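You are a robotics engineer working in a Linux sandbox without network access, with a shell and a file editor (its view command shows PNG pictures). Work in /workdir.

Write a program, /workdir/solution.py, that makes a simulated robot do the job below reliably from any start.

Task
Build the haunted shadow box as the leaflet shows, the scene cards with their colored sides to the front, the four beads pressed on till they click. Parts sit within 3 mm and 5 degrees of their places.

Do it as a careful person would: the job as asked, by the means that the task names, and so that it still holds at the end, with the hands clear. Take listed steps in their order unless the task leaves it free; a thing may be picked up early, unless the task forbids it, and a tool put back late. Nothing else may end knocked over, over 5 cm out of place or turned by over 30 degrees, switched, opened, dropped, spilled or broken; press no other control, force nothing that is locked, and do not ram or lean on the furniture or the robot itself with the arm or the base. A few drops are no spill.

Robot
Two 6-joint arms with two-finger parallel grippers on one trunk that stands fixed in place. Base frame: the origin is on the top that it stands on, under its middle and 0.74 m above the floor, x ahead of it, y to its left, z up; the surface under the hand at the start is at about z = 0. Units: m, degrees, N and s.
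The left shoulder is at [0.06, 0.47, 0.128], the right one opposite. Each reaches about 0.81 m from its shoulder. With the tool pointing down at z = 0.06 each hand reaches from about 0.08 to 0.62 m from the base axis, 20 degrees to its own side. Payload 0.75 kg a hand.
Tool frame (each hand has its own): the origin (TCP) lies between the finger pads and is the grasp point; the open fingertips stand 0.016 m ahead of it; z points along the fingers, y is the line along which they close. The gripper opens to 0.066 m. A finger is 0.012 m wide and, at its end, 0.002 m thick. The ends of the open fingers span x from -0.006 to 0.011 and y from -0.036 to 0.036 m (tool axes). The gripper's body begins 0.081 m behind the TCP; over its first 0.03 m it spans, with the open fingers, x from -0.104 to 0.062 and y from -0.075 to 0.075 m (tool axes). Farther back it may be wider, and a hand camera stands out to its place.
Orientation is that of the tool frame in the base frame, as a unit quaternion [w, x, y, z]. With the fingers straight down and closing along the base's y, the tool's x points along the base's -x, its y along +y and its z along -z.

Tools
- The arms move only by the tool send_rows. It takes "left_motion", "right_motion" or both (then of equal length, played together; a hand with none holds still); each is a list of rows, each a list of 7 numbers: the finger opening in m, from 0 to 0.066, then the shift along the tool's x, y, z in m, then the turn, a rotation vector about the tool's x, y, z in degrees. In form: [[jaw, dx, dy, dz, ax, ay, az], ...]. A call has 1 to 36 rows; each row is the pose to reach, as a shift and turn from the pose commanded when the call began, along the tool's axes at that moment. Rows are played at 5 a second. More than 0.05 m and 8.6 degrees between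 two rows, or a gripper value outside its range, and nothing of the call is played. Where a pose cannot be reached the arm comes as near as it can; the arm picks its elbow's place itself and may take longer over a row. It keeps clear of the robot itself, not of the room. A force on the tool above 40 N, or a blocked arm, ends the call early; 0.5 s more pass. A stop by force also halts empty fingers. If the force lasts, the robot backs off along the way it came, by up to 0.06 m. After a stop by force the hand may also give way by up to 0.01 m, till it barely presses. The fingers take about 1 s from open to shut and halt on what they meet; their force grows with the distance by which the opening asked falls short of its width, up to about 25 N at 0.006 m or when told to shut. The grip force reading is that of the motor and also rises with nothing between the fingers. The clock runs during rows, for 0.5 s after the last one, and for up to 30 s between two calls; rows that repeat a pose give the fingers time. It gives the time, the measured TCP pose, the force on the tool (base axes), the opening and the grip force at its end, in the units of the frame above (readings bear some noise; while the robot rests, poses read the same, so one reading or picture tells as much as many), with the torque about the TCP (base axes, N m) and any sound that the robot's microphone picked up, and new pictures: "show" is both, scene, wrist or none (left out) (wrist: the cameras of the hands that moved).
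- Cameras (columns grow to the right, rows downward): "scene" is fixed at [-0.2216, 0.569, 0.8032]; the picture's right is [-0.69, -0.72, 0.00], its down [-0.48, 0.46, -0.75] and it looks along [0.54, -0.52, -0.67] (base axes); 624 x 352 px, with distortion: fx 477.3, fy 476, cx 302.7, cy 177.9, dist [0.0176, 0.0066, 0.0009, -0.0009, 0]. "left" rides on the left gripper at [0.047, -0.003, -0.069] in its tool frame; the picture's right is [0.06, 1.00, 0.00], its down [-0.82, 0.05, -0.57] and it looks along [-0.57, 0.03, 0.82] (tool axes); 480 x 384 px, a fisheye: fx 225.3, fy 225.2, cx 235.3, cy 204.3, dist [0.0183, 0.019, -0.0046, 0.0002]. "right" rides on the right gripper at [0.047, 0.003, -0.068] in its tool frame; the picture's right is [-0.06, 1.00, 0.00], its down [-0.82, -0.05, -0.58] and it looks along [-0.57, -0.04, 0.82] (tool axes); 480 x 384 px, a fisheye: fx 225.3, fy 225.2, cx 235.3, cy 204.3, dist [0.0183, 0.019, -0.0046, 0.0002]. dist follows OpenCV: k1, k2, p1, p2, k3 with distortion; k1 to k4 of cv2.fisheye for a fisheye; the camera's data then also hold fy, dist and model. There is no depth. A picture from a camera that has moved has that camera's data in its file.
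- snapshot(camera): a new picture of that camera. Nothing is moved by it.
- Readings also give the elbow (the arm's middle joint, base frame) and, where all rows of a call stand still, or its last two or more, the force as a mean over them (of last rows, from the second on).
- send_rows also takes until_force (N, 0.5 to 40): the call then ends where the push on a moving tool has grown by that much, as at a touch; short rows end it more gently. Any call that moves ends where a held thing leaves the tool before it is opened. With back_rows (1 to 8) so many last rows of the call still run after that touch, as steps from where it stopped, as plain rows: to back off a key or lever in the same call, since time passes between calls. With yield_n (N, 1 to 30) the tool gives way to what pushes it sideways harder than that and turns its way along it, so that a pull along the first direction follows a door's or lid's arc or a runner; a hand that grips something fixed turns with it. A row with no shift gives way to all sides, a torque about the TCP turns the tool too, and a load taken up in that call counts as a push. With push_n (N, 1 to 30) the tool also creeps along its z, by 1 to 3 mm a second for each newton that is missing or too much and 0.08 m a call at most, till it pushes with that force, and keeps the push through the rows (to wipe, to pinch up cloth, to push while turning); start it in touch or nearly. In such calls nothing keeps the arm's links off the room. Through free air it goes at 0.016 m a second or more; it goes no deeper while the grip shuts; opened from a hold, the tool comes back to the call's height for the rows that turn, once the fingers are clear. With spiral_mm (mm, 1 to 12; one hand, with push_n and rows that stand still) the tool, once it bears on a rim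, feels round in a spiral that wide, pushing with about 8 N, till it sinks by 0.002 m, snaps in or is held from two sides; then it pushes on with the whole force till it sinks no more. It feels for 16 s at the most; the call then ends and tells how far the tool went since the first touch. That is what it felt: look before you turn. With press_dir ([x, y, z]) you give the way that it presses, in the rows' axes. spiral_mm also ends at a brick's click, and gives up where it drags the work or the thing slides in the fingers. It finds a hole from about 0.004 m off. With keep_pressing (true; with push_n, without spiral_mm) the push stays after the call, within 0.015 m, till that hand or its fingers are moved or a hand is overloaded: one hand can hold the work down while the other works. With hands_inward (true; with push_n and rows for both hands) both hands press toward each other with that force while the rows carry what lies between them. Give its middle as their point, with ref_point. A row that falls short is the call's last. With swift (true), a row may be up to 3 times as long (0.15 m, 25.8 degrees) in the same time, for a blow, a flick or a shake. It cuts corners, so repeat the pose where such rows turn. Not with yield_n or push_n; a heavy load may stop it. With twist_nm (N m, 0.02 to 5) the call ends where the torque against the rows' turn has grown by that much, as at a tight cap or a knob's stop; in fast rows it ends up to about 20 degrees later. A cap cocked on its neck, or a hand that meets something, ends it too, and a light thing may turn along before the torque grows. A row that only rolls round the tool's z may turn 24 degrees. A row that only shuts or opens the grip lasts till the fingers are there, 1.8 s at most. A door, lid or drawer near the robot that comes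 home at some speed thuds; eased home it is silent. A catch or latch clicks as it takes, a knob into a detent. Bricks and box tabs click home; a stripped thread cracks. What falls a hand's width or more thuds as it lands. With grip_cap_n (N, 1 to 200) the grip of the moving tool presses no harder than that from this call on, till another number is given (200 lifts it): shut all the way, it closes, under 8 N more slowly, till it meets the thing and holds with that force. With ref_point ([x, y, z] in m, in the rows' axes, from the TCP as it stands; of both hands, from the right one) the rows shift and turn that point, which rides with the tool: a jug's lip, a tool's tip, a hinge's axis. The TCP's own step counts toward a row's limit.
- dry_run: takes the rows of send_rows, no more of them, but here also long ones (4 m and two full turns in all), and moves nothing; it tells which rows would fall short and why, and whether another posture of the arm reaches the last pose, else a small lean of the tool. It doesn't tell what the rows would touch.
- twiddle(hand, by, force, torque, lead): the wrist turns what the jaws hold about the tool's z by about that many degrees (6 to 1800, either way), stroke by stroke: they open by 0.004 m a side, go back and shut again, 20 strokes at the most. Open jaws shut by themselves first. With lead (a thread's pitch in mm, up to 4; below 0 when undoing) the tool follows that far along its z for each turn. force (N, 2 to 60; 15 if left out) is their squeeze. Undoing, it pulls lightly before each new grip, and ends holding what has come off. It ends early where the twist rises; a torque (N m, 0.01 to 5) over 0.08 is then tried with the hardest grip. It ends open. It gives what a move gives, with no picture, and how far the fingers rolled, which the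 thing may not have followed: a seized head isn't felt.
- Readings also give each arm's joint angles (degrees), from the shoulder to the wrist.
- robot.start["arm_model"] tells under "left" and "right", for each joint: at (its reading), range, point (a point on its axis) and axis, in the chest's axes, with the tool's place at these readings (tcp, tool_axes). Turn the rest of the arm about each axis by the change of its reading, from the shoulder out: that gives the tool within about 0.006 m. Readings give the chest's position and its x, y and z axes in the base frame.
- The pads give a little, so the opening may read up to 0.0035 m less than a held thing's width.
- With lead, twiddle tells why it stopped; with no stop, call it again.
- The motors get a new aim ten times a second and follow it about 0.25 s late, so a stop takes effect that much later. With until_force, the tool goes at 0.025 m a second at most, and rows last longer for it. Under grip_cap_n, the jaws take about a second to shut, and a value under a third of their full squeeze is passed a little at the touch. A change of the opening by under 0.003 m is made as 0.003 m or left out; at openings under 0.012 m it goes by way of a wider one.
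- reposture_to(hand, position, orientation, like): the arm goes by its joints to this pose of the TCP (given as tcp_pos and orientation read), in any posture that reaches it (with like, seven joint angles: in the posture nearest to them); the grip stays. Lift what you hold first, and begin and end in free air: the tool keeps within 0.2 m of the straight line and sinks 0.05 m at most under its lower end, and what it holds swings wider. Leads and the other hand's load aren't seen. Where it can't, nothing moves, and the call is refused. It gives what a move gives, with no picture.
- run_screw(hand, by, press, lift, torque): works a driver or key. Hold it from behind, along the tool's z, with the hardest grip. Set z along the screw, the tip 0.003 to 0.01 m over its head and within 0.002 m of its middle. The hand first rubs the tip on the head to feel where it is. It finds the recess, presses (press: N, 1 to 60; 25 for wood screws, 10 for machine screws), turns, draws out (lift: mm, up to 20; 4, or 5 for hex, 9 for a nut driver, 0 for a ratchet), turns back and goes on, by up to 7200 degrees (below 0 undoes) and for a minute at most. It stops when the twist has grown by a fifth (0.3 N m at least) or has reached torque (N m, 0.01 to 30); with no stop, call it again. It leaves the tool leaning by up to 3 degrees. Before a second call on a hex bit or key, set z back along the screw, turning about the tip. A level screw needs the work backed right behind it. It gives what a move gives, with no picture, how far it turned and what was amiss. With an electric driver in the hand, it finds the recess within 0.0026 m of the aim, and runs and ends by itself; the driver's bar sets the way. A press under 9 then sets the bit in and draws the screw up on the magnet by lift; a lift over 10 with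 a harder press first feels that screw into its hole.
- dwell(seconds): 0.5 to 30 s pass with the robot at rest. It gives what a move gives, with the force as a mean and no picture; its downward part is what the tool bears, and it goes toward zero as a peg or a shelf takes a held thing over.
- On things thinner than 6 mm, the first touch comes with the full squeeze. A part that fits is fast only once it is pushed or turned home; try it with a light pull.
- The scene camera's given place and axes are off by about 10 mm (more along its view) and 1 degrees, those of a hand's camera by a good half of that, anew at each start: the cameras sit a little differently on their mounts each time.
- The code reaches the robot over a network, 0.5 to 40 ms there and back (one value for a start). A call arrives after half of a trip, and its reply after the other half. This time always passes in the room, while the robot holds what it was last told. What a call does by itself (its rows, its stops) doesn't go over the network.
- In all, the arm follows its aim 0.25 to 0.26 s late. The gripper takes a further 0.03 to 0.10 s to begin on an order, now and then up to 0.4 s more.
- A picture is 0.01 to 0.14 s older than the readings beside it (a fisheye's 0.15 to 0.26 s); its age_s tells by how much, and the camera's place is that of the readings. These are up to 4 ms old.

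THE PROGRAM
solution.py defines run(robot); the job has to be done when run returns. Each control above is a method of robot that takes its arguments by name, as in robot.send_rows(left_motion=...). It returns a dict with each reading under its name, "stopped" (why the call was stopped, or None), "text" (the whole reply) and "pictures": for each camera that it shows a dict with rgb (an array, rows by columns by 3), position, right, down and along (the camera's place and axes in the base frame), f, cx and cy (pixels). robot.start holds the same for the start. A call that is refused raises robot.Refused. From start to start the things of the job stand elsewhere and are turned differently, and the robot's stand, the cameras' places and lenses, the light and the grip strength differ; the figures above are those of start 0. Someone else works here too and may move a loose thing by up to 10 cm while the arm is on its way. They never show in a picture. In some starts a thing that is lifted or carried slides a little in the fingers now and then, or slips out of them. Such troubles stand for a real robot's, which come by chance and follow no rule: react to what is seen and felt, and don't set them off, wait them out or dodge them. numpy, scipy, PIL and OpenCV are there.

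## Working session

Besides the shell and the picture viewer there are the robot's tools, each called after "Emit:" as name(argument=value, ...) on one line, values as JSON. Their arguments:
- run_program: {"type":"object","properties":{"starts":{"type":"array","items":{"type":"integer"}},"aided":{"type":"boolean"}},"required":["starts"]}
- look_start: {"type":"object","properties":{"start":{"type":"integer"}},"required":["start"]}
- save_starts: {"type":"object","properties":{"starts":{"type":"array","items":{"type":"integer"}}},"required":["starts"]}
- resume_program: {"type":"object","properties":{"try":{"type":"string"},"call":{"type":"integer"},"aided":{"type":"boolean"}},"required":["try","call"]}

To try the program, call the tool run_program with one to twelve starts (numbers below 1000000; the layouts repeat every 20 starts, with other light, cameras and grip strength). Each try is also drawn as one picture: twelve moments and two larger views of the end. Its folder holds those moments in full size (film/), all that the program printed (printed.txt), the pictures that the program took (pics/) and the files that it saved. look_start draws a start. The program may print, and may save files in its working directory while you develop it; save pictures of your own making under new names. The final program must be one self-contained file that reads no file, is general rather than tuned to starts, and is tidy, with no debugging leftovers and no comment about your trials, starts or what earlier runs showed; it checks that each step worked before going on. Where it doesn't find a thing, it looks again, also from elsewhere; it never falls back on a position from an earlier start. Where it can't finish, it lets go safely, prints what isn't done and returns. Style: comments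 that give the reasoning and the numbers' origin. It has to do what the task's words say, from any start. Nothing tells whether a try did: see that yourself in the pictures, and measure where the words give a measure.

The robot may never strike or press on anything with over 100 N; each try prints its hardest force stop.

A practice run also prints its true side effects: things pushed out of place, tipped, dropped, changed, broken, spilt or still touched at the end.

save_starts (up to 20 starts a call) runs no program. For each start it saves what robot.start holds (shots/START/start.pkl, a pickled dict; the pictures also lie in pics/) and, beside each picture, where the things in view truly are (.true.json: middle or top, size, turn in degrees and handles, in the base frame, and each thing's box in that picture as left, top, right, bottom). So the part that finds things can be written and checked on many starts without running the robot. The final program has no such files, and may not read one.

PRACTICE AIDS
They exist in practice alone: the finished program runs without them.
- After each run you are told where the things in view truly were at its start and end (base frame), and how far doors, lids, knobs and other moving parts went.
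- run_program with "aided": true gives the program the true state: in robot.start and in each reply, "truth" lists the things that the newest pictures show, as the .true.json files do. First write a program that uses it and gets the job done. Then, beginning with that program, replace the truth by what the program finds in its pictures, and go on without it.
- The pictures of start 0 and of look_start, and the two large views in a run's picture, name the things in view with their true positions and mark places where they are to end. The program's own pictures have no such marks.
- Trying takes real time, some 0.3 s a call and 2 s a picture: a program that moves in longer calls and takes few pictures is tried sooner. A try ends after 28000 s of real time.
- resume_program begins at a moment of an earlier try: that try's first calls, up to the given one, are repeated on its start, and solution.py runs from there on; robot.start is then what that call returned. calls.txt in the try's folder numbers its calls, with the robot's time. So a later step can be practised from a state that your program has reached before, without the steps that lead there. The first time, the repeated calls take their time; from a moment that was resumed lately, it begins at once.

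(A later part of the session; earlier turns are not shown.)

Emit:
run_program(starts=[92,93,94,95,96,97,98,99,100,101,102,103], aided=false)

```text
start 92: the program ran to its end; ended at 1088 s after 677 calls; force stops 0; side effects: none; picture: runs/035_start92/film.png
truly, at the start (base frame, m): shadow box base middle [0.343, -0.045, 0.073], turned -102.0 degrees; grooved wall middle [0.311, 0.33, 0.067], turned -90.0 degrees; grooved wall middle [0.435, 0.33, 0.067], turned -90.0 degrees; white scene card middle [0.421, 0.195, 0.059], turned -90.0 degrees; green scene card middle [0.281, 0.195, 0.059], turned -90.0 degrees; black scene card middle [0.465, 0.195, 0.059], turned -90.0 degrees; purple scene card middle [0.373, 0.195, 0.059], turned -90.0 degrees; blue scene card middle [0.327, 0.195, 0.059], turned -90.0 degrees; battery candle middle [0.398, -0.427, 0.041], turned -90.0 degrees; battery candle middle [0.466, -0.427, 0.041], turned -90.0 degrees; shadow box roof middle [0.424, -0.291, 0.032], turned -90.0 degrees; ghost figure middle [0.326, -0.352, 0.032], turned -90.0 degrees; pumpkin figure middle [0.326, -0.226, 0.03], turned -90.0 degrees; cat figure middle [0.326, -0.289, 0.034], turned -90.0 degrees; bat figure middle [0.326, -0.42, 0.027], turned -90.0 degrees; cap bead middle [0.275, -0.235, 0.028], turned 90.0 degrees
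truly, at the end (base frame, m): shadow box base middle [0.343, -0.045, 0.073], turned -102.0 degrees; grooved wall middle [0.327, -0.123, 0.07], turned 78.0 degrees; grooved wall middle [0.359, 0.033, 0.07], turned -102.0 degrees; white scene card middle [0.304, -0.037, 0.076], turned -102.0 degrees; green scene card middle [0.323, -0.041, 0.076], turned -102.0 degrees; black scene card middle [0.343, -0.045, 0.076], turned -102.0 degrees; purple scene card middle [0.363, -0.049, 0.076], turned -102.0 degrees; blue scene card middle [0.383, -0.053, 0.076], turned -102.0 degrees; battery candle middle [0.427, -0.03, 0.03], turned 158.0 degrees; battery candle middle [0.413, -0.093, 0.03], turned 169.0 degrees; shadow box roof middle [0.343, -0.046, 0.146], turned -102.0 degrees; ghost figure middle [0.271, 0.023, 0.035], turned -101.0 degrees; pumpkin figure middle [0.26, -0.027, 0.033], turned -102.0 degrees; cat figure middle [0.25, -0.078, 0.037], turned -102.0 degrees; bat figure middle [0.343, -0.045, 0.166], turned -102.0 degrees; cap bead middle [0.419, 0.021, 0.146], turned 178.0 degrees
bead: the bead is not where it was
The shadow box is built.

start 93: the program ran to its end; ended at 1095 s after 655 calls; force stops 0; side effects: none; picture: runs/035_start93/film.png
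truly, at the start (base frame, m): shadow box base middle [0.287, -0.034, 0.073], turned -93.0 degrees; grooved wall middle [0.267, 0.339, 0.067], turned -90.0 degrees; grooved wall middle [0.391, 0.338, 0.067], turned -90.0 degrees; white scene card middle [0.376, 0.203, 0.059], turned -90.0 degrees; green scene card middle [0.236, 0.204, 0.059], turned -90.0 degrees; black scene card middle [0.42, 0.203, 0.059], turned -90.0 degrees; purple scene card middle [0.328, 0.204, 0.059], turned -90.0 degrees; blue scene card middle [0.282, 0.204, 0.059], turned -90.0 degrees; battery candle middle [0.332, -0.41, 0.041], turned -95.0 degrees; battery candle middle [0.4, -0.416, 0.041], turned -95.0 degrees; shadow box roof middle [0.37, -0.277, 0.032], turned -95.0 degrees; ghost figure middle [0.267, -0.329, 0.032], turned -95.0 degrees; pumpkin figure middle [0.278, -0.204, 0.03], turned -95.0 degrees; cat figure middle [0.272, -0.266, 0.034], turned -95.0 degrees; bat figure middle [0.261, -0.397, 0.027], turned -95.0 degrees; cap bead middle [0.227, -0.208, 0.028], turned 85.0 degrees
truly, at the end (base frame, m): shadow box base middle [0.226, -0.004, 0.073], turned -93.0 degrees; grooved wall middle [0.222, -0.084, 0.07], turned 87.0 degrees; grooved wall middle [0.23, 0.076, 0.07], turned -93.0 degrees; white scene card middle [0.187, -0.002, 0.076], turned -93.0 degrees; green scene card middle [0.206, -0.003, 0.076], turned -93.0 degrees; black scene card middle [0.226, -0.004, 0.076], turned -93.0 degrees; purple scene card middle [0.246, -0.005, 0.076], turned -93.0 degrees; blue scene card middle [0.266, -0.006, 0.076], turned -93.0 degrees; battery candle middle [0.307, 0.024, 0.03], turned 166.0 degrees; battery candle middle [0.303, -0.04, 0.03], turned -63.0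 degrees; shadow box roof middle [0.226, -0.004, 0.146], turned -93.0 degrees; ghost figure middle [0.144, 0.052, 0.035], turned -93.0 degrees; pumpkin figure middle [0.142, 0.0, 0.033], turned -93.0 degrees; cat figure middle [0.139, -0.051, 0.037], turned -94.0 degrees; bat figure middle [0.226, -0.004, 0.166], turned -93.0 degrees; cap bead middle [0.29, 0.073, 0.146], turned 168.0 degrees
candle: the base has moved
blue card: the blue card has slid in the fingers
ghost: the ghost has slid in the fingers
ghost: there is no free route for the right arm
ghost: there is no free route for the right arm
ghost: the ghost is not in its place
The shadow box is built.

start 94: the program ran to its end; ended at 1027 s after 631 calls; force stops 0; side effects: none; picture: runs/035_start94/film.png
truly, at the start (base frame, m): shadow box base middle [0.31, -0.041, 0.073], turned -77.0 degrees; grooved wall middle [0.261, 0.33, 0.067], turned -90.0 degrees; grooved wall middle [0.385, 0.33, 0.067], turned -90.0 degrees; white scene card middle [0.371, 0.195, 0.059], turned -90.0 degrees; green scene card middle [0.231, 0.195, 0.059], turned -90.0 degrees; black scene card middle [0.415, 0.195, 0.059], turned -90.0 degrees; purple scene card middle [0.323, 0.195, 0.059], turned -90.0 degrees; blue scene card middle [0.277, 0.195, 0.059], turned -90.0 degrees; battery candle middle [0.349, -0.441, 0.041], turned -91.0 degrees; battery candle middle [0.417, -0.442, 0.041], turned -91.0 degrees; shadow box roof middle [0.378, -0.306, 0.032], turned -91.0 degrees; ghost figure middle [0.279, -0.365, 0.032], turned -91.0 degrees; pumpkin figure middle [0.281, -0.239, 0.03], turned -91.0 degrees; cat figure middle [0.28, -0.302, 0.034], turned -91.0 degrees; bat figure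 middle [0.278, -0.433, 0.027], turned -91.0 degrees; cap bead middle [0.23, -0.247, 0.028], turned 89.0 degrees
truly, at the end (base frame, m): shadow box base middle [0.31, -0.041, 0.073], turned -77.0 degrees; grooved wall middle [0.328, -0.119, 0.07], turned 103.0 degrees; grooved wall middle [0.292, 0.037, 0.07], turned -77.0 degrees; white scene card middle [0.271, -0.049, 0.076], turned -77.0 degrees; green scene card middle [0.291, -0.045, 0.076], turned -77.0 degrees; black scene card middle [0.311, -0.042, 0.076], turned -77.0 degrees; battery candle middle [0.379, 0.007, 0.03], turned 140.0 degrees; battery candle middle [0.394, -0.055, 0.03], turned -37.0 degrees; shadow box roof middle [0.311, -0.041, 0.146], turned -77.0 degrees; ghost figure middle [0.216, -0.01, 0.035], turned -77.0 degrees; pumpkin figure middle [0.227, -0.06, 0.033], turned -76.0 degrees; cat figure middle [0.239, -0.11, 0.037], turned -77.0 degrees; bat figure middle [0.311, -0.041, 0.166], turned -77.0 degrees; cap bead middle [0.351, 0.05, 0.146], turned -58.0 degrees; cap bead middle [0.387, -0.105, 0.146], turned -33.0 degrees; cap bead middle [0.234, 0.023, 0.146], turned -79.0 degrees
wall: the wall has slid in the fingers
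The shadow box is built.

start 95: the program ran to its end; ended at 1083 s after 640 calls; force stops 0; side effects: none; picture: runs/035_start95/film.png
truly, at the start (base frame, m): shadow box base middle [0.323, -0.018, 0.073], turned -88.0 degrees; grooved wall middle [0.261, 0.34, 0.067], turned -87.0 degrees; grooved wall middle [0.385, 0.345, 0.067], turned -87.0 degrees; white scene card middle [0.377, 0.21, 0.059], turned -87.0 degrees; green scene card middle [0.237, 0.204, 0.059], turned -87.0 degrees; black scene card middle [0.421, 0.212, 0.059], turned -87.0 degrees; purple scene card middle [0.329, 0.208, 0.059], turned -87.0 degrees; blue scene card middle [0.283, 0.206, 0.059], turned -87.0 degrees; battery candle middle [0.346, -0.421, 0.041], turned -91.0 degrees; battery candle middle [0.414, -0.423, 0.041], turned -91.0 degrees; shadow box roof middle [0.375, -0.286, 0.032], turned -91.0 degrees; ghost figure middle [0.276, -0.345, 0.032], turned -91.0 degrees; pumpkin figure middle [0.278, -0.219, 0.03], turned -91.0 degrees; cat figure middle [0.277, -0.282, 0.034], turned -91.0 degrees; bat figure middle [0.274, -0.413, 0.027], turned -91.0 degrees; cap bead middle [0.227, -0.227, 0.028], turned 89.0 degrees
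truly, at the end (base frame, m): shadow box base middle [0.325, -0.018, 0.073], turned -89.0 degrees; grooved wall middle [0.327, -0.098, 0.07], turned 91.0 degrees; grooved wall middle [0.323, 0.062, 0.07], turned -89.0 degrees; white scene card middle [0.285, -0.019, 0.076], turned -89.0 degrees; green scene card middle [0.305, -0.018, 0.076], turned -89.0 degrees; black scene card middle [0.325, -0.018, 0.076], turned -89.0 degrees; purple scene card middle [0.345, -0.018, 0.076], turned -89.0 degrees; blue scene card middle [0.365, -0.017, 0.076], turned -89.0 degrees; battery candle middle [0.402, 0.015, 0.03], turned 169.0 degrees; battery candle middle [0.403, -0.048, 0.03], turned -58.0 degrees; shadow box roof middle [0.324, -0.017, 0.146], turned -89.0 degrees; ghost figure middle [0.239, 0.032, 0.035], turned -89.0 degrees; pumpkin figure middle [0.24, -0.02, 0.033], turned -88.0 degrees; cat figure middle [0.241, -0.072, 0.037], turned -89.0 degrees; bat figure middle [0.324, -0.017, 0.166], turned -89.0 degrees; cap bead middle [0.383, 0.063, 0.146], turned 171.0 degrees
purple card: the purple card has slid in the fingers
black card: the black card has slid in the fingers
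white card: the white card has slid in the fingers
The shadow box is built.

start 96: the program ran to its end; ended at 1077 s after 637 calls; force stops 0; side effects: none; picture: runs/035_start96/film.png
truly, at the start (base frame, m): shadow box base middle [0.31, -0.041, 0.073], turned -89.0 degrees; grooved wall middle [0.261, 0.33, 0.067], turned -90.0 degrees; grooved wall middle [0.385, 0.33, 0.067], turned -90.0 degrees; white scene card middle [0.371, 0.195, 0.059], turned -90.0 degrees; green scene card middle [0.231, 0.195, 0.059], turned -90.0 degrees; black scene card middle [0.415, 0.195, 0.059], turned -90.0 degrees; purple scene card middle [0.323, 0.195, 0.059], turned -90.0 degrees; blue scene card middle [0.277, 0.195, 0.059], turned -90.0 degrees; battery candle middle [0.328, -0.393, 0.041], turned -90.0 degrees; battery candle middle [0.396, -0.393, 0.041], turned -90.0 degrees; shadow box roof middle [0.354, -0.257, 0.032], turned -90.0 degrees; ghost figure middle [0.256, -0.318, 0.032], turned -90.0 degrees; pumpkin figure middle [0.257, -0.192, 0.03], turned -90.0 degrees; cat figure middle [0.256, -0.255, 0.034], turned -90.0 degrees; bat figure middle [0.256, -0.386, 0.027], turned -90.0 degrees; cap bead middle [0.206, -0.2, 0.028], turned 90.0 degrees
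truly, at the end (base frame, m): shadow box base middle [0.31, -0.041, 0.073], turned -89.0 degrees; grooved wall middle [0.311, -0.121, 0.07], turned 91.0 degrees; grooved wall middle [0.309, 0.039, 0.07], turned -90.0 degrees; white scene card middle [0.27, -0.04, 0.076], turned -89.0 degrees; battery candle middle [0.39, -0.009, 0.03], turned 174.0 degrees; battery candle middle [0.39, -0.071, 0.03], turned -59.0 degrees; shadow box roof middle [0.31, -0.04, 0.146], turned -90.0 degrees; ghost figure middle [0.224, 0.01, 0.035], turned -89.0 degrees; pumpkin figure middle [0.225, -0.042, 0.033], turned -89.0 degrees; cat figure middle [0.225, -0.093, 0.037], turned -89.0 degrees; bat figure middle [0.31, -0.04, 0.166], turned -90.0 degrees; cap bead middle [0.369, 0.04, 0.146], turned 171.0 degrees; cap bead middle [0.371, -0.12, 0.146], turned -150.0 degrees; cap bead middle [0.249, 0.039, 0.146], turned -10.0 degrees; cap bead middle [0.251, -0.121, 0.146], turned -90.0 degrees; shadow box leaflet middle [0.578, -0.022, 0.133], turned -92.0 degrees
purple card: the purple card has slid in the fingers
The shadow box is built.

start 97: the program ran to its end; ended at 1145 s after 680 calls; force stops 0; side effects: none; picture: runs/035_start97/film.png
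truly, at the start (base frame, m): shadow box base middle [0.333, -0.021, 0.073], turned -84.0 degrees; grooved wall middle [0.261, 0.33, 0.067], turned -90.0 degrees; grooved wall middle [0.385, 0.33, 0.067], turned -90.0 degrees; white scene card middle [0.371, 0.195, 0.059], turned -90.0 degrees; green scene card middle [0.231, 0.195, 0.059], turned -90.0 degrees; black scene card middle [0.415, 0.195, 0.059], turned -90.0 degrees; purple scene card middle [0.323, 0.195, 0.059], turned -90.0 degrees; blue scene card middle [0.277, 0.195, 0.059], turned -90.0 degrees; battery candle middle [0.343, -0.407, 0.041], turned -94.0 degrees; battery candle middle [0.411, -0.413, 0.041], turned -94.0 degrees; shadow box roof middle [0.379, -0.274, 0.032], turned -94.0 degrees; ghost figure middle [0.277, -0.328, 0.032], turned -94.0 degrees; pumpkin figure middle [0.287, -0.202, 0.03], turned -94.0 degrees; cat figure middle [0.282, -0.264, 0.034], turned -94.0 degrees; bat figure middle [0.272, -0.395, 0.027], turned -94.0 degrees; cap bead middle [0.235, -0.207, 0.028], turned 86.0 degrees
truly, at the end (base frame, m): shadow box base middle [0.333, -0.022, 0.073], turned -84.0 degrees; grooved wall middle [0.341, -0.101, 0.07], turned 96.0 degrees; grooved wall middle [0.325, 0.058, 0.07], turned -84.0 degrees; white scene card middle [0.294, -0.026, 0.076], turned -84.0 degrees; green scene card middle [0.313, -0.024, 0.076], turned -84.0 degrees; black scene card middle [0.333, -0.022, 0.076], turned -84.0 degrees; purple scene card middle [0.352, -0.02, 0.076], turned -84.0 degrees; blue scene card middle [0.373, -0.018, 0.076], turned -84.0 degrees; battery candle middle [0.407, 0.019, 0.03], turned 75.0 degrees; battery candle middle [0.414, -0.046, 0.03], turned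 -54.0 degrees; shadow box roof middle [0.333, -0.021, 0.146], turned -84.0 degrees; ghost figure middle [0.243, 0.02, 0.035], turned -84.0 degrees; pumpkin figure middle [0.248, -0.031, 0.033], turned -84.0 degrees; cat figure middle [0.254, -0.083, 0.037], turned -84.0 degrees; bat figure middle [0.333, -0.021, 0.166], turned -84.0 degrees; cap bead middle [0.384, 0.064, 0.146], turned -1.0 degrees
green card: the green card has slid in the fingers
bead: the bead has slid in the fingers
The shadow box is built.

start 98: the program ran to its end; ended at 1074 s after 648 calls; force stops 0; side effects: none; picture: runs/035_start98/film.png
truly, at the start (base frame, m): shadow box base middle [0.37, -0.064, 0.073], turned -86.0 degrees; grooved wall middle [0.31, 0.333, 0.067], turned -87.0 degrees; grooved wall middle [0.434, 0.339, 0.067], turned -87.0 degrees; white scene card middle [0.427, 0.203, 0.059], turned -87.0 degrees; green scene card middle [0.287, 0.196, 0.059], turned -87.0 degrees; black scene card middle [0.471, 0.206, 0.059], turned -87.0 degrees; purple scene card middle [0.379, 0.201, 0.059], turned -87.0 degrees; blue scene card middle [0.333, 0.199, 0.059], turned -87.0 degrees; battery candle middle [0.405, -0.428, 0.041], turned -86.0 degrees; battery candle middle [0.473, -0.424, 0.041], turned -86.0 degrees; shadow box roof middle [0.422, -0.291, 0.032], turned -86.0 degrees; ghost figure middle [0.328, -0.358, 0.032], turned -86.0 degrees; pumpkin figure middle [0.321, -0.232, 0.03], turned -86.0 degrees; cat figure middle [0.325, -0.295, 0.034], turned -86.0 degrees; bat figure middle [0.333, -0.426, 0.027], turned -86.0 degrees; cap bead middle [0.27, -0.244, 0.028], turned 94.0 degrees
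truly, at the end (base frame, m): shadow box base middle [0.37, -0.064, 0.073], turned -85.0 degrees; grooved wall middle [0.376, -0.144, 0.07], turned 94.0 degrees; grooved wall middle [0.363, 0.016, 0.07], turned -86.0 degrees; white scene card middle [0.329, -0.066, 0.076], turned -85.0 degrees; green scene card middle [0.35, -0.065, 0.076], turned -86.0 degrees; black scene card middle [0.369, -0.065, 0.076], turned -85.0 degrees; purple scene card middle [0.389, -0.063, 0.076], turned -85.0 degrees; blue scene card middle [0.409, -0.062, 0.076], turned -85.0 degrees; battery candle middle [0.446, -0.026, 0.03], turned 175.0 degrees; battery candle middle [0.45, -0.091, 0.03], turned -163.0 degrees; shadow box roof middle [0.369, -0.064, 0.146], turned -86.0 degrees; ghost figure middle [0.281, -0.019, 0.035], turned -85.0 degrees; pumpkin figure middle [0.285, -0.071, 0.033], turned -85.0 degrees; cat figure middle [0.289, -0.123, 0.037], turned -86.0 degrees; bat figure middle [0.369, -0.063, 0.166], turned -86.0 degrees; cap bead middle [0.423, 0.021, 0.146], turned 172.0 degrees
The shadow box is built.

start 99: the program ran to its end; ended at 1166 s after 684 calls; force stops 0; side effects: none; picture: runs/035_start99/film.png
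truly, at the start (base frame, m): shadow box base middle [0.297, -0.06, 0.073], turned -88.0 degrees; grooved wall middle [0.261, 0.33, 0.067], turned -90.0 degrees; grooved wall middle [0.385, 0.33, 0.067], turned -90.0 degrees; white scene card middle [0.371, 0.195, 0.059], turned -90.0 degrees; green scene card middle [0.231, 0.195, 0.059], turned -90.0 degrees; black scene card middle [0.415, 0.195, 0.059], turned -90.0 degrees; purple scene card middle [0.323, 0.195, 0.059], turned -90.0 degrees; blue scene card middle [0.277, 0.195, 0.059], turned -90.0 degrees; battery candle middle [0.35, -0.419, 0.041], turned -85.0 degrees; battery candle middle [0.418, -0.414, 0.041], turned -85.0 degrees; shadow box roof middle [0.365, -0.281, 0.032], turned -85.0 degrees; ghost figure middle [0.272, -0.35, 0.032], turned -85.0 degrees; pumpkin figure middle [0.262, -0.224, 0.03], turned -85.0 degrees; cat figure middle [0.267, -0.287, 0.034], turned -85.0 degrees; bat figure middle [0.277, -0.418, 0.027], turned -85.0 degrees; cap bead middle [0.212, -0.237, 0.028], turned 95.0 degrees
truly, at the end (base frame, m): shadow box base middle [0.297, -0.06, 0.073], turned -88.0 degrees; grooved wall middle [0.299, -0.14, 0.07], turned 92.0 degrees; grooved wall middle [0.294, 0.02, 0.07], turned -88.0 degrees; white scene card middle [0.256, -0.062, 0.076], turned -88.0 degrees; green scene card middle [0.277, -0.062, 0.076], turned -88.0 degrees; black scene card middle [0.297, -0.06, 0.076], turned -88.0 degrees; purple scene card middle [0.317, -0.06, 0.076], turned -88.0 degrees; blue scene card middle [0.337, -0.059, 0.076], turned -88.0 degrees; battery candle middle [0.376, -0.024, 0.03], turned -128.0 degrees; battery candle middle [0.376, -0.089, 0.03], turned -148.0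 degrees; shadow box roof middle [0.298, -0.06, 0.146], turned -88.0 degrees; ghost figure middle [0.211, -0.011, 0.035], turned -88.0 degrees; pumpkin figure middle [0.212, -0.063, 0.033], turned -88.0 degrees; cat figure middle [0.214, -0.114, 0.037], turned -88.0 degrees; bat figure middle [0.298, -0.06, 0.166], turned -88.0 degrees; cap bead middle [0.355, 0.022, 0.146], turned -114.0 degrees
candle: the candle is not where it was
The shadow box is built.

start 100: the program ran to its end; ended at 1023 s after 631 calls; force stops 0; side effects: none; picture: runs/035_start100/film.png
truly, at the start (base frame, m): shadow box base middle [0.336, -0.047, 0.073], turned -86.0 degrees; grooved wall middle [0.261, 0.33, 0.067], turned -90.0 degrees; grooved wall middle [0.385, 0.33, 0.067], turned -90.0 degrees; white scene card middle [0.371, 0.195, 0.059], turned -90.0 degrees; green scene card middle [0.231, 0.195, 0.059], turned -90.0 degrees; black scene card middle [0.415, 0.195, 0.059], turned -90.0 degrees; purple scene card middle [0.323, 0.195, 0.059], turned -90.0 degrees; blue scene card middle [0.277, 0.195, 0.059], turned -90.0 degrees; battery candle middle [0.364, -0.415, 0.041], turned -82.0 degrees; battery candle middle [0.432, -0.406, 0.041], turned -82.0 degrees; shadow box roof middle [0.372, -0.277, 0.032], turned -82.0 degrees; ghost figure middle [0.283, -0.351, 0.032], turned -82.0 degrees; pumpkin figure middle [0.266, -0.226, 0.03], turned -82.0 degrees; cat figure middle [0.275, -0.288, 0.034], turned -82.0 degrees; bat figure middle [0.292, -0.418, 0.027], turned -82.0 degrees; cap bead middle [0.217, -0.242, 0.028], turned 98.0 degrees
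truly, at the end (base frame, m): shadow box base middle [0.336, -0.047, 0.073], turned -86.0 degrees; grooved wall middle [0.341, -0.127, 0.07], turned 94.0 degrees; grooved wall middle [0.331, 0.033, 0.07], turned -86.0 degrees; white scene card middle [0.296, -0.049, 0.076], turned -86.0 degrees; green scene card middle [0.317, -0.049, 0.076], turned -86.0 degrees; black scene card middle [0.336, -0.048, 0.076], turned -86.0 degrees; purple scene card middle [0.356, -0.046, 0.076], turned -86.0 degrees; blue scene card middle [0.376, -0.044, 0.076], turned -86.0 degrees; battery candle middle [0.414, -0.011, 0.03], turned -177.0 degrees; battery candle middle [0.417, -0.074, 0.03], turned -56.0 degrees; shadow box roof middle [0.336, -0.048, 0.146], turned -86.0 degrees; ghost figure middle [0.248, -0.001, 0.035], turned -86.0 degrees; pumpkin figure middle [0.251, -0.052, 0.033], turned -86.0 degrees; cat figure middle [0.255, -0.104, 0.037], turned -86.0 degrees; bat figure middle [0.336, -0.048, 0.166], turned -86.0 degrees; cap bead middle [0.391, 0.036, 0.146], turned -143.0 degrees
wall: the wall has slid in the fingers
ghost: the ghost has slid in the fingers
The shadow box is built.

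start 101: the program ran to its end; ended at 1030 s after 625 calls; force stops 0; side effects: none; picture: runs/035_start101/film.png
truly, at the start (base frame, m): shadow box base middle [0.34, -0.028, 0.073], turned -97.0 degrees; grooved wall middle [0.24, 0.332, 0.067], turned -82.0 degrees; grooved wall middle [0.363, 0.349, 0.067], turned -82.0 degrees; white scene card middle [0.368, 0.213, 0.059], turned -82.0 degrees; green scene card middle [0.23, 0.194, 0.059], turned -82.0 degrees; black scene card middle [0.412, 0.22, 0.059], turned -82.0 degrees; purple scene card middle [0.321, 0.207, 0.059], turned -82.0 degrees; blue scene card middle [0.275, 0.2, 0.059], turned -82.0 degrees; battery candle middle [0.363, -0.426, 0.041], turned -82.0 degrees; battery candle middle [0.431, -0.416, 0.041], turned -82.0 degrees; shadow box roof middle [0.37, -0.288, 0.032], turned -82.0 degrees; ghost figure middle [0.282, -0.362, 0.032], turned -82.0 degrees; pumpkin figure middle [0.264, -0.237, 0.03], turned -82.0 degrees; cat figure middle [0.273, -0.299, 0.034], turned -82.0 degrees; bat figure middle [0.291, -0.429, 0.027], turned -82.0 degrees; cap bead middle [0.215, -0.253, 0.028], turned 98.0 degrees
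truly, at the end (base frame, m): shadow box base middle [0.34, -0.028, 0.073], turned -97.0 degrees; grooved wall middle [0.331, -0.107, 0.07], turned 84.0 degrees; grooved wall middle [0.35, 0.052, 0.07], turned -96.0 degrees; white scene card middle [0.301, -0.023, 0.076], turned -97.0 degrees; green scene card middle [0.32, -0.026, 0.076], turned -97.0 degrees; black scene card middle [0.34, -0.028, 0.076], turned -97.0 degrees; purple scene card middle [0.36, -0.03, 0.076], turned -97.0 degrees; blue scene card middle [0.38, -0.032, 0.076], turned -97.0 degrees; battery candle middle [0.422, -0.005, 0.03], turned 163.0 degrees; battery candle middle [0.416, -0.068, 0.03], turned 13.0 degrees; shadow box roof middle [0.339, -0.028, 0.146], turned -97.0 degrees; ghost figure middle [0.262, 0.034, 0.035], turned -97.0 degrees; pumpkin figure middle [0.256, -0.017, 0.033], turned -96.0 degrees; cat figure middle [0.25, -0.069, 0.037], turned -97.0 degrees; bat figure middle [0.339, -0.028, 0.166], turned -97.0 degrees; cap bead middle [0.409, 0.045, 0.146], turned -17.0 degrees
roof: the roof has slid in the fingers
The shadow box is built.

start 102: the program ran to its end; ended at 1050 s after 614 calls; force stops 0; side effects: none; picture: runs/035_start102/film.png
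truly, at the start (base frame, m): shadow box base middle [0.289, -0.036, 0.073], turned -91.0 degrees; grooved wall middle [0.261, 0.345, 0.067], turned -90.0 degrees; grooved wall middle [0.385, 0.345, 0.067], turned -90.0 degrees; white scene card middle [0.371, 0.21, 0.059], turned -90.0 degrees; green scene card middle [0.231, 0.21, 0.059], turned -90.0 degrees; black scene card middle [0.415, 0.21, 0.059], turned -90.0 degrees; purple scene card middle [0.323, 0.21, 0.059], turned -90.0 degrees; blue scene card middle [0.277, 0.21, 0.059], turned -90.0 degrees; battery candle middle [0.335, -0.422, 0.041], turned -91.0 degrees; battery candle middle [0.403, -0.424, 0.041], turned -91.0 degrees; shadow box roof middle [0.364, -0.287, 0.032], turned -91.0 degrees; ghost figure middle [0.265, -0.346, 0.032], turned -91.0 degrees; pumpkin figure middle [0.268, -0.22, 0.03], turned -91.0 degrees; cat figure middle [0.266, -0.283, 0.034], turned -91.0 degrees; bat figure middle [0.263, -0.413, 0.027], turned -91.0 degrees; cap bead middle [0.217, -0.227, 0.028], turned 89.0 degrees
truly, at the end (base frame, m): shadow box base middle [0.289, -0.036, 0.073], turned -91.0 degrees; grooved wall middle [0.288, -0.116, 0.07], turned 89.0 degrees; grooved wall middle [0.29, 0.044, 0.07], turned -91.0 degrees; white scene card middle [0.249, -0.036, 0.076], turned -91.0 degrees; green scene card middle [0.269, -0.036, 0.076], turned -91.0 degrees; black scene card middle [0.289, -0.037, 0.076], turned -91.0 degrees; purple scene card middle [0.309, -0.036, 0.076], turned -91.0 degrees; blue scene card middle [0.329, -0.037, 0.076], turned -91.0 degrees; battery candle middle [0.369, -0.004, 0.03], turned 179.0 degrees; battery candle middle [0.367, -0.069, 0.03], turned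 -54.0 degrees; shadow box roof middle [0.289, -0.036, 0.146], turned -91.0 degrees; ghost figure middle [0.204, 0.017, 0.035], turned -91.0 degrees; pumpkin figure middle [0.204, -0.035, 0.033], turned -91.0 degrees; cat figure middle [0.203, -0.087, 0.037], turned -91.0 degrees; bat figure middle [0.289, -0.036, 0.166], turned -91.0 degrees; cap bead middle [0.35, 0.043, 0.146], turned -70.0 degrees
ghost: the ghost has slid in the fingers
The shadow box is built.

start 103: the program ran to its end; ended at 1151 s after 702 calls; force stops 0; side effects: none; picture: runs/035_start103/film.png
truly, at the start (base frame, m): shadow box base middle [0.292, -0.031, 0.073], turned -82.0 degrees; grooved wall middle [0.261, 0.33, 0.067], turned -90.0 degrees; grooved wall middle [0.385, 0.33, 0.067], turned -90.0 degrees; white scene card middle [0.371, 0.195, 0.059], turned -90.0 degrees; green scene card middle [0.231, 0.195, 0.059], turned -90.0 degrees; black scene card middle [0.415, 0.195, 0.059], turned -90.0 degrees; purple scene card middle [0.323, 0.195, 0.059], turned -90.0 degrees; blue scene card middle [0.277, 0.195, 0.059], turned -90.0 degrees; battery candle middle [0.336, -0.4, 0.041], turned -93.0 degrees; battery candle middle [0.404, -0.403, 0.041], turned -93.0 degrees; shadow box roof middle [0.369, -0.265, 0.032], turned -93.0 degrees; ghost figure middle [0.268, -0.322, 0.032], turned -93.0 degrees; pumpkin figure middle [0.274, -0.196, 0.03], turned -93.0 degrees; cat figure middle [0.271, -0.258, 0.034], turned -93.0 degrees; bat figure middle [0.265, -0.389, 0.027], turned -93.0 degrees; cap bead middle [0.223, -0.202, 0.028], turned 87.0 degrees
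truly, at the end (base frame, m): shadow box base middle [0.292, -0.031, 0.073], turned -82.0 degrees; grooved wall middle [0.303, -0.111, 0.07], turned 98.0 degrees; grooved wall middle [0.281, 0.048, 0.07], turned -82.0 degrees; white scene card middle [0.252, -0.037, 0.076], turned -82.0 degrees; green scene card middle [0.272, -0.034, 0.076], turned -82.0 degrees; black scene card middle [0.292, -0.032, 0.076], turned -82.0 degrees; purple scene card middle [0.312, -0.028, 0.076], turned -82.0 degrees; blue scene card middle [0.331, -0.025, 0.076], turned -82.0 degrees; battery candle middle [0.365, 0.01, 0.03], turned 178.0 degrees; battery candle middle [0.374, -0.054, 0.03], turned -43.0 degrees; shadow box roof middle [0.292, -0.032, 0.146], turned -82.0 degrees; ghost figure middle [0.201, 0.008, 0.035], turned -82.0 degrees; pumpkin figure middle [0.208, -0.042, 0.033], turned -82.0 degrees; cat figure middle [0.215, -0.094, 0.037], turned -81.0 degrees; bat figure middle [0.292, -0.032, 0.166], turned -82.0 degrees; cap bead middle [0.34, 0.056, 0.146], turned -2.0 degrees
black card: the black card has slid in the fingers
pumpkin: the pumpkin has slid in the fingers
The shadow box is built.
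```

```bash
cd /workdir; cat dev/t_end.py; ls runs/035_start93; head -5 runs/035_start93/calls.txt | cut -c1-250; grep -ic click runs/035_start*/calls.txt; python3 dev/t_end.py 035 left
```

```text
import sys,glob,cv2,numpy as np
T=[]
for d in sorted(glob.glob(f'/workdir/runs/{sys.argv[1]}_start*'),key=lambda d:int(d.split('start')[1])):
    f=sorted(glob.glob(d+'/pics/*'+sys.argv[2]+'*.png'))[-1];im=cv2.imread(f)[::-1,::-1]
    im=cv2.resize(np.ascontiguousarray(im[150:384,110:390]),None,fx=1.35,fy=1.35,interpolation=cv2.INTER_CUBIC);im=(255*(im/255)**.7).astype(np.uint8)
    cv2.putText(im,d.split('start')[1],(5,20),0,.7,(0,255,255),2);T.append(im)
while len(T)%4: T.append(0*T[0])
cv2.imwrite('/workdir/v/a.png',np.vstack([np.hstack(T[i:i+4]) for i in range(0,len(T),4)]))
calls.txt
film
film.png
pics
printed.txt
solution.py
1 0.9 s reposture_to
2 2.3 s send_rows
3 2.3 s snapshot
4 3.5 s send_rows
5 3.5 s snapshot
runs/035_start100/calls.txt:0
runs/035_start101/calls.txt:0
runs/035_start102/calls.txt:0
runs/035_start103/calls.txt:0
runs/035_start92/calls.txt:0
runs/035_start93/calls.txt:0
runs/035_start94/calls.txt:0
runs/035_start95/calls.txt:0
runs/035_start96/calls.txt:0
runs/035_start97/calls.txt:0
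runs/035_start98/calls.txt:0
runs/035_start99/calls.txt:0
```

View /workdir/v/a.png

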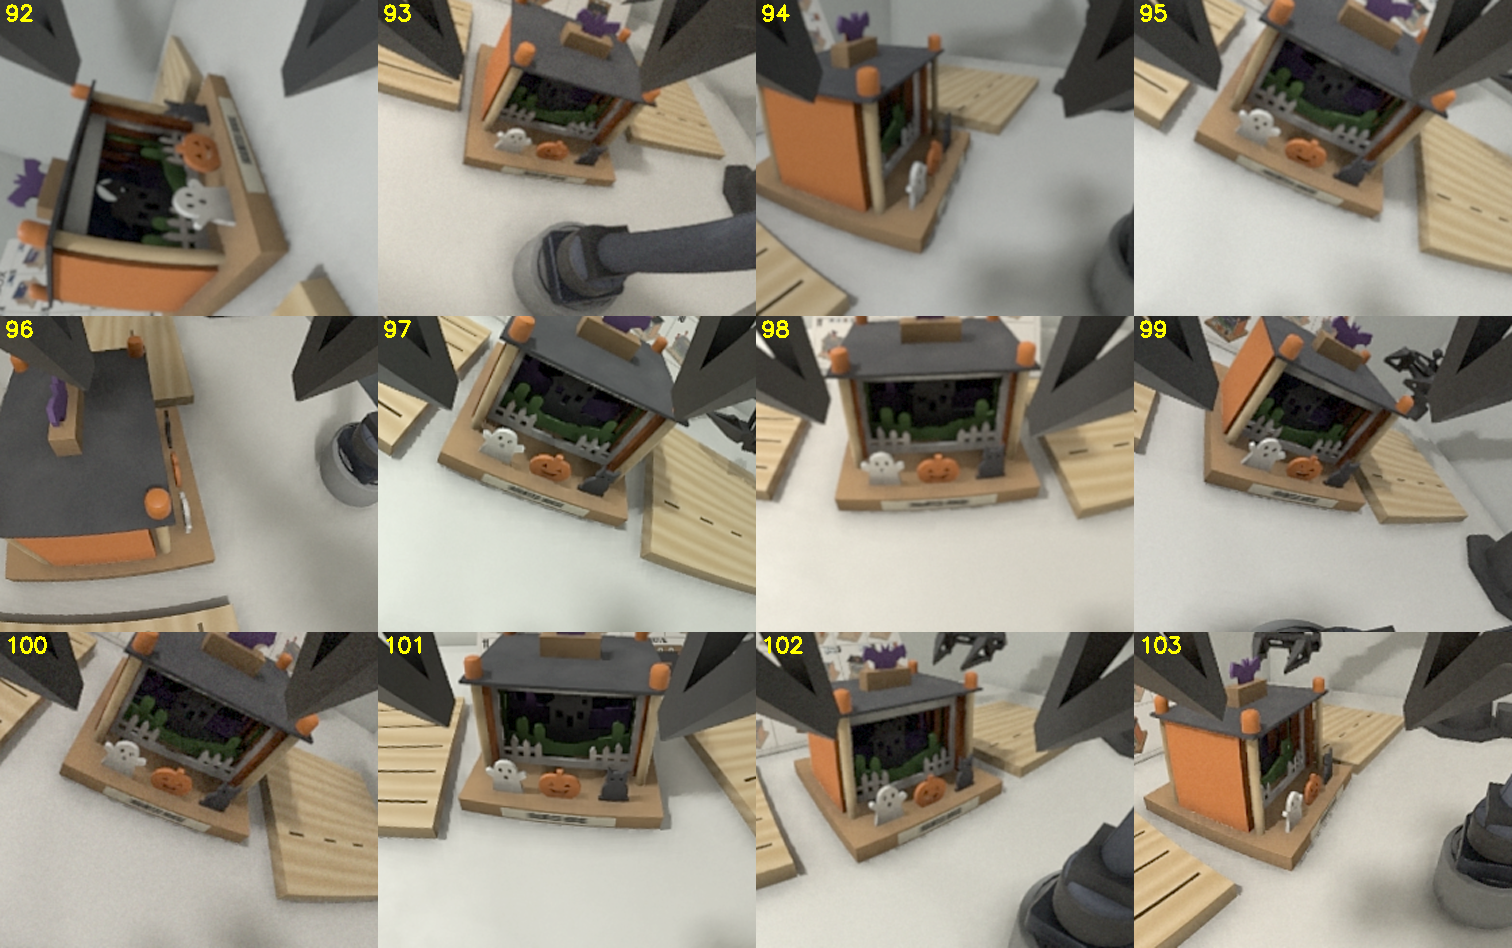

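```bash
cd /workdir; grep -n -i "click" solution.py; sed -n '/^# ======== The job/,$p' solution.py | head -330
```

```text
1224:        self.doubt, self.lost, self.clicked, self.setbacks = variances(IN_PLACE), False, False, 0
2260:        arm.held, part.clicked = None, arm.snaps > snaps
2285:        """Push on a part with the shut fingertips: a bead, harder each time, until it clicks. A push fit takes
2302:            part.clicked = arm.snaps > snaps
2303:            if part.clicked:
2307:        if not part.clicked:
2349:        elif high > 2.3 and not isinstance(part, Bead) or isinstance(part, Bead) and not part.clicked:
# ======== The job ========

# How far a part may have slid in the fingers (tool axes): a little, or a lot. The pads leave it free to shift
# along x and z and to turn about y.
SLIDES = np.array([(5, 0.3, 5, 1.5, 7, 1.5), (9, 0.3, 9, 2, 35, 2)])


class NoRoute(Setback):
    """The arm has not set out, so another goal may be tried at once."""


class Job:
    """Carries out the steps. eyes are the places from which the present part's seat has been watched, and
    watch is the arm that was last near the work."""

    def __init__(self, robot):
        self.world = World(robot)
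        self.plan = Planner(self.world)
        self.eyes, self.watch, self.disordered, self.to_do = [], None, None, list(self.world.parts)

    # ---- Moving about

    def travel(self, arm, goal, jaw=None, wary=False, alone=False):
        """Go to joint readings by a free route. Unless this arm is to move alone, the other is parked if it bars
        the way. A wary arm looks whether the base still stands where it stood before it dips below the pins near it."""
        if jaw is not None:
            arm.jaw = jaw
        if arm.adrift:
            arm.anchor_command()
        path = self.plan.route(arm, goal)
        if path is None and not alone and self.plan.route(arm, goal, partner=False) is not None:
            self.park(arm.other, alone=True)
            path = self.plan.route(arm, goal)
        if path is None:
            raise NoRoute(f"there is no free route for the {arm.name} arm")
        arm.nudge, path = np.eye(4), np.vstack([arm.q, path])
        if wary:
            zone, hand = Hulls(box((-205, -200, 0), (205, 200, PIN_TOP + 5))).moved(self.world.base.local), arm.load()
            entry = next((k for k, q in enumerate(path) if arm.body(q, hand).gap(zone) < 0), 0)
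            if entry > 2:
                self.go_along(arm, np.vstack([arm.q, self.plan.rows(arm, path[:entry])]))
                self.look([arm], self.world.base)
                path = np.vstack([arm.q, self.plan.rows(arm, path[entry - 1:])])
        self.go_along(arm, path)

    @staticmethod
    def go_along(arm, path):
        try:
            arm.follow(path[1:])
        except Setback:
            reached = np.abs(path - arm.q).max(1).argmin()
            arm.retreat = [arm.true_pose(q) for q in path[max(reached - 3, 0):max(reached, 1)][::-1]]
            raise

    def park(self, arm, alone=False):
        goal = np.array([-20 * arm.side, -14, 95, 0, 90, np.clip(arm.q[5], -90, 90)])
        if np.abs(goal - arm.q)[:5].max() > 5:
            self.travel(arm, goal, alone=alone)

    def join(self, arm, goal, wary=False):
        """Bring an open hand to the other, which stays where it is: by way of its parking place if need be."""
        arm.jaw = OPEN
        if self.plan.route(arm, goal) is None:
            self.park(arm, alone=True)
        self.travel(arm, goal, OPEN, wary, alone=True)

    def post(self, arm, points, keep_clear, eyes, ahead=None, **where):
        """Bring an open hand to where it sees the points past the other, which stays where it is or, near the
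        base, is about to go to a pose ahead. False if there is no such place that it can get to."""
        arm.jaw = OPEN
        for _ in range(3):
            now = arm.other.here()
            arm.other.tool.local = now if ahead is None else ahead
            goal = self.plan.vantage(arm, points, keep_clear, taken=eyes, **where)
            arm.other.tool.local = now
            if goal is None:
                break
            eyes.append(apply(arm.true_pose(goal), arm.camera.local[:3, 3]))
            with suppress(NoRoute):
                self.join(arm, goal, wary=ahead is not None)
                return True
        return False

    def make_room(self, arm, qs, hand):
        """Park the other arm if it is in the way of these postures."""
        other = arm.other.body(arm.other.q, arm.other.load())
        if min(arm.body(q, hand).gap(other) for q in qs) < SAFE_GAP:
            self.park(arm.other)

    @staticmethod
    def withdraw(arm):
        poses, arm.retreat = arm.retreat, []
        if poses:
            arm.move(*poses, step=9, free=False)

    # ---- Looking

    def survey(self):
        """Find the three boards. The different turns of the hands bring out the arms' flaws."""
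        w, seen = self.world, []
        for arm, place, heading, lean, boards in (
                (w.left, (340, 230, 270), 0, 10, [w.rack]), (w.right, (330, -300, 260), 0, 5, [w.tray]),
                (w.right, (330, -300, 190), 60, 0, [w.tray]), (w.right, (320, -120, 230), 70, 10, [w.base]),
                (w.left, (320, 200, 220), -80, 0, [w.rack]), (w.left, (320, 30, 240), -40, 25, [w.base]),
                (w.left, (250, 130, 210), -120, 0, [w.base, w.rack]), (w.right, (250, -200, 200), -40, 0, [w.base, w.tray])):
            outward = turn(lean * unit(np.cross(place - arm.shoulder, Z)))
            goal = arm.solve(arm.leaning(pose(place, outward @ turn(heading * Z) @ DOWN)))
            self.make_room(arm, [goal], arm.hand_hulls(OPEN))
            self.travel(arm, goal, OPEN)
            views = w.views(arm)
            seen += [board for board in boards if w.look(views, board)]
        for board in w.boards:
            if board not in seen:
                self.find_board(board)
        w.room = Hulls.join([room_hulls(), leaflet_hulls(min(w.rack.local[0, 3] + 155, w.tray.local[0, 3] + 170))])

    def overlook(self, point, eyes, size=120, ranges=(320,)):
        """A free hand's view from above of a place of that size, from another side than before."""
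        points = point + np.array([(x, y, 0) for x in (-1, 0, 1) for y in (-1, 0, 1)]) * size / 2
        for arm in sorted((arm for arm in self.world.arms if not arm.held), key=lambda a: norm(a.shoulder - point)):
            self.park(arm.other)
            goal = self.plan.vantage(arm, points, [Hulls(box(point - size / 2, point + size / 2))], ranges, (45, 60, 80), eyes)
            if goal is not None:
                self.travel(arm, goal, OPEN)
                eyes.append(arm.camera.world()[:3, 3])
                return self.world.views(arm)
        return []

    def find_board(self, board):
        eyes, middle = [], board.local[:3, 3] + DECK * Z
        for aside in (0 * X, 0 * X, 70 * Y, -70 * Y, -70 * X):
            views = self.overlook(middle + aside, eyes)
            fit = views and self.world.look(views, board)
            if fit and fit.support()[1] > 100:
                return
        raise Setback(f"the {board.name} cannot be found")

    def look(self, viewers, board=None, part=None, wider=()):
        """Look at a board and a part. If the board has moved, the plans that rest on it are off. If it only seemed
        to have, the things on it are in disorder, and at the next look it is taken to be where it was."""
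        before, trusted = board and board.local, board is self.disordered
        moved = lambda: norm(twist_of(inverse(before) @ board.local) * [1, 1, 1, 2, 2, 2]) > 7
        fit = self.world.look(self.world.views(*viewers), None if trusted else board, part, wider)
        if trusted:
            self.disordered = None
        if fit is None:
            self.recover()
            self.find_board(board)
            self.disordered = None if moved() else board
        if fit is None or board and moved():
            raise Setback(f"the {board.name} {'looks different' if board is self.disordered else 'has moved'}")
        return fit

    def shown(self, fit, part):
        return fit.support(part)[0] > 0.5 and colour_match(fit.views, part, self.world.scene) > 0.2

    def still(self, part, *arguments):
        """Such a view for finding a part, fixed in the world so that it keeps its worth when the hand has gone on."""
        views = self.overlook(*arguments)
        for view in views:
            self.world.look([view])
            view.camera = Node("camera", view.camera.world())
            view.cover(apply(self.world.base.local, LETTERING), 0)
            view.heed_only([part.shape.paint[0], *part.shape.rear], self.world.things)
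        return views

    def find(self, part):
        """Search for a part from high up, first round where it was last and then ever farther off, and make
        sure of each likely spot from near by."""
        w, before, views, checked = self.world, part.world(), [], []
        last = apply(before, part.middle) * [1, 1, 0] + BOARD * Z
        patches = [np.array([x, y, BOARD]) for x in (190, 380) for y in (-380, -150, 80, 310)] + [np.array([330, 520, 0])]
        part.parent = None
        try:
            for patch in [last] + sorted(patches, key=lambda patch: norm(patch - last)):
                eyes = []
                views += [view for _ in range(3 if patch is last else 2) for view in self.still(part, patch, eyes)]
                # A large part hardly bounces, and a plain one shows few edges.
                likely = [last] * int(part.size > 100) + w.spots(views, part, last)[:len(checked) + 2]
                for spot in [s for s in likely if all(norm(s - c) > part.size / 3 for c in checked)][:2]:
                    ranges, sides = np.array([110, 150, 200]) + 0.6 * part.size, []
                    near = [view for _ in range(3) for view in self.still(part, spot, sides, part.size, ranges)]
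                    if near and w.identify(near, part, spot, before):
                        return
                    checked.append(spot)
        finally:
            if part.lost:
                part.local = before
        raise Setback(f"the {part.name} cannot be found")

    def check_hold(self, arm, viewers, board):
        """See how the part sits in the fingers. True if it has slid."""
        part, before = arm.held, arm.pinch.local
        part.doubt = part.doubt + variances(IN_HAND / 3 + arm.grip.swivel / 2)
        fit = self.look(viewers, board, part, [variances(slide + 2 * arm.grip.swivel) for slide in SLIDES])
        # Only the edges count here: in the hand's shadow, white takes on the brown of the base.
        if arm.opening < EMPTY or fit.support(part)[0] < 0.5:
            raise Setback(f"the {part.name} is not seen in the fingers")
        part.doubt = fit.covariance[-6:, -6:]
        return norm(twist_of(inverse(before) @ arm.pinch.local)) > 4

    def look_across(self, arm):
        """Check a hold with the other hand's camera. A part slides between the pads, so that shows best from
        the side of one of them. True if it has slid."""
        part, watcher = arm.held, arm.other
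        points = apply(part.world(), part.shape.at[::len(part.shape.at) // 25])
        self.post(watcher, points, [arm.body(arm.q, arm.load())], [], elevations=range(-30, 76, 15), along=arm.here()[:3, 1])
        return self.check_hold(arm, [watcher, arm], None)

    def examine(self, arm):
        """Find out anew how a part sits in the fingers: up in free air, where the other hand sees all of it."""
        goal = arm.solve(arm.leaning(pose((220, 120 * arm.side, 310), DOWN)))
        self.make_room(arm, [goal], arm.load())
        self.travel(arm, goal)
        arm.pinch.local, arm.held.doubt = pose(PAD), variances(IN_HAND)
        self.look_across(arm)
        arm.held.setbacks = 0

    # ---- Taking parts

    def close_on(self, arm, part, grip):
        """From in front of a part, go in and shut the fingers on it."""
        tool = part.world() @ grip.tool
        arm.retreat = [arm.here()]
        arm.move(back(tool, 25), step=12, jaw=grip.jaw, rest=2)
        arm.settle(back(tool, 25), PAD, within=1.0)
        arm.move(tool, step=7)
        arm.settle(tool, PAD, within=0.9, tries=3)
        if grip.sink:
            arm.press(back(tool, -grip.sink), PAD, 2 * tool[:3, 2])
        arm.set_jaw(0)
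        # The pads give, so the opening reads up to 2 mm less than the part's width.
        if not -3 < arm.opening - grip.width < 1.5 or arm.opening < EMPTY:
            arm.set_jaw(grip.jaw)
            raise Setback(f"the fingers missed the {part.name}")
        # The fingers centre the part and turn it square to their pads.
        slide = twist_of(inverse(pose(PAD)) @ inverse(arm.here()) @ tool @ pose(PAD)) * [1, 0, 1, 0.5, 1, 0]
        arm.pinch.local = pose(PAD) @ twist(slide)
        part.parent, part.local, part.doubt = arm.pinch, inverse(grip.tool @ pose(PAD)), variances(IN_HAND + grip.swivel)
        arm.held, arm.grip, arm.retreat, part.setbacks = part, grip, [], 0

    def stand_off(self, arm, tool):
        """Joint readings in front of a grip from which the open hand sees the part."""
        obstacles, hand = self.plan.obstacles(), arm.hand_hulls(OPEN)
        for distance in (60, 75, 90, 110):
            q = quick_joints(arm, back(tool, distance), 0)
            if q is not None and arm.body(q, hand).gap(obstacles) > 12:
                return q
        return arm.solve(back(tool, 60))

    def drag(self, part):
        """Draw a part that no grip gets at into the open, under the shut fingertips. It is then sought anew."""
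        shift, arm, tool, point = self.plan.dragging(part)
        goal = arm.solve(pose(40 * Z) @ tool)
        self.make_room(arm, [goal, arm.solve(pose(shift) @ tool)], arm.hand_hulls(OPEN))
        self.travel(arm, goal, 0)
        arm.retreat, part.lost = [pose(40 * Z) @ tool], True
        arm.move(pose(5 * Z) @ tool, step=7)
        arm.settle(pose(5 * Z) @ tool, point, within=1.0, tries=2)
        # The arm gives about 0.5 mm per newton, so 3 mm too deep is a light push.
        arm.move(pose(-3 * Z) @ tool, step=3, free=False)
        arm.move(pose(shift - 3 * Z) @ tool, step=5, free=False)
        arm.retreat, part.local = [pose(shift + 40 * Z) @ tool], pose(shift) @ part.world()
        part.parent = None
        self.withdraw(arm)

    def pick(self, part):
        _, arm, grip, _ = self.plan.first_grip(part)
        if grip is None:
            return self.drag(part)
        tool = part.world() @ grip.tool
        goal = self.stand_off(arm, tool)
        self.make_room(arm, [goal, arm.solve(tool)], arm.hand_hulls(OPEN))
        self.travel(arm, goal, OPEN)
        before = part.local
        if not self.shown(self.look([arm], part.parent, part, [9 * part.doubt]), part):
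            part.local, part.lost = before, True
            raise Setback(f"the {part.name} is not where it was")
        way = self.plan.way_out(part)
        self.close_on(arm, part, grip)
        arm.move(way[1] @ inverse(way[0]) @ arm.here(), step=5, free=False)

    def hand_over(self, giver, at, grip):
        taker, part = giver.other, giver.held
        goal = giver.solve(at @ giver.grasp())
        self.make_room(giver, [goal], giver.load())
        self.travel(giver, goal)
        if self.look_across(giver):
            raise Setback(f"the {part.name} has slid in the fingers")
        self.join(taker, taker.solve(back(part.world() @ grip.tool, 70)))
        self.look([taker, giver], None, part)
        self.close_on(taker, part, grip)
        giver.held, giver.retreat = None, [back(giver.here(), 50)]
        giver.set_jaw(min(giver.grip.jaw + 6, OPEN))
        self.withdraw(giver)

    # ---- Seating parts

    def offset(self, part, angle=0):
        """Where the part's tip is from where it belongs, and how the part is turned, in the seat's axes."""
        seat = self.world.base.world() @ part.seat @ pose(part.tip, turn(angle * Z))
        return twist_of(inverse(seat) @ part.world() @ pose(part.tip))

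    def misfit(self, part):
        """How far the part is off its seat sideways and upward, and how far it is turned."""
        offset = min((self.offset(part, angle) for angle in part.turns), key=lambda o: abs(o[5]))
        return norm(offset[:2]), offset[2], norm(offset[3:5 if len(part.turns) > 1 else 6])

    def aim(self, arm, angle, shift, tilt=(0, 0, 0)):
        """The tool's pose that puts the held part's tip at a shift from where it belongs."""
        part = arm.held
        seat = self.world.base.world() @ part.seat @ pose(rotation=turn(angle * Z))
        return seat @ pose(part.tip + shift, turn(tilt)) @ pose(-part.tip) @ arm.grasp()

    def bring(self, arm):
        """Carry the held part to just over its seat, with the other hand's camera watching."""
        w, part, watcher = self.world, arm.held, arm.other
        _, angle, gate = self.plan.seating(arm, part, arm.grasp(), arm.grip.jaw)
        way = lambda k: self.plan.way_in(part, angle, gate)[k] @ arm.grasp()
        qs = [arm.solve(way(k)) for k in range(3)] + [arm.solve(back(way(2), 45))]
        self.make_room(arm, qs, arm.load())
        self.travel(arm, qs[0], wary=True)
        low = part.shape.at[part.shape.at[:, 2] < part.tip[2] + 14]
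        low = apply(way(1) @ inverse(arm.grasp()), part.tip + (low - part.tip) * 1.1 - 3 * Z)[::max(1, len(low) // 30)]
        watched = self.post(watcher, low, [arm.body(q, arm.load()) for q in qs], self.eyes, way(1))
        viewers = [watcher, arm] if watched else [arm]
        if self.check_hold(arm, viewers, w.base):
            self.eyes = self.eyes[:-1]
            raise Setback(f"the {part.name} has slid in the fingers")
        arm.settle(way(0), apply(inverse(arm.grasp()), part.tip), within=1.2, tries=3)
```

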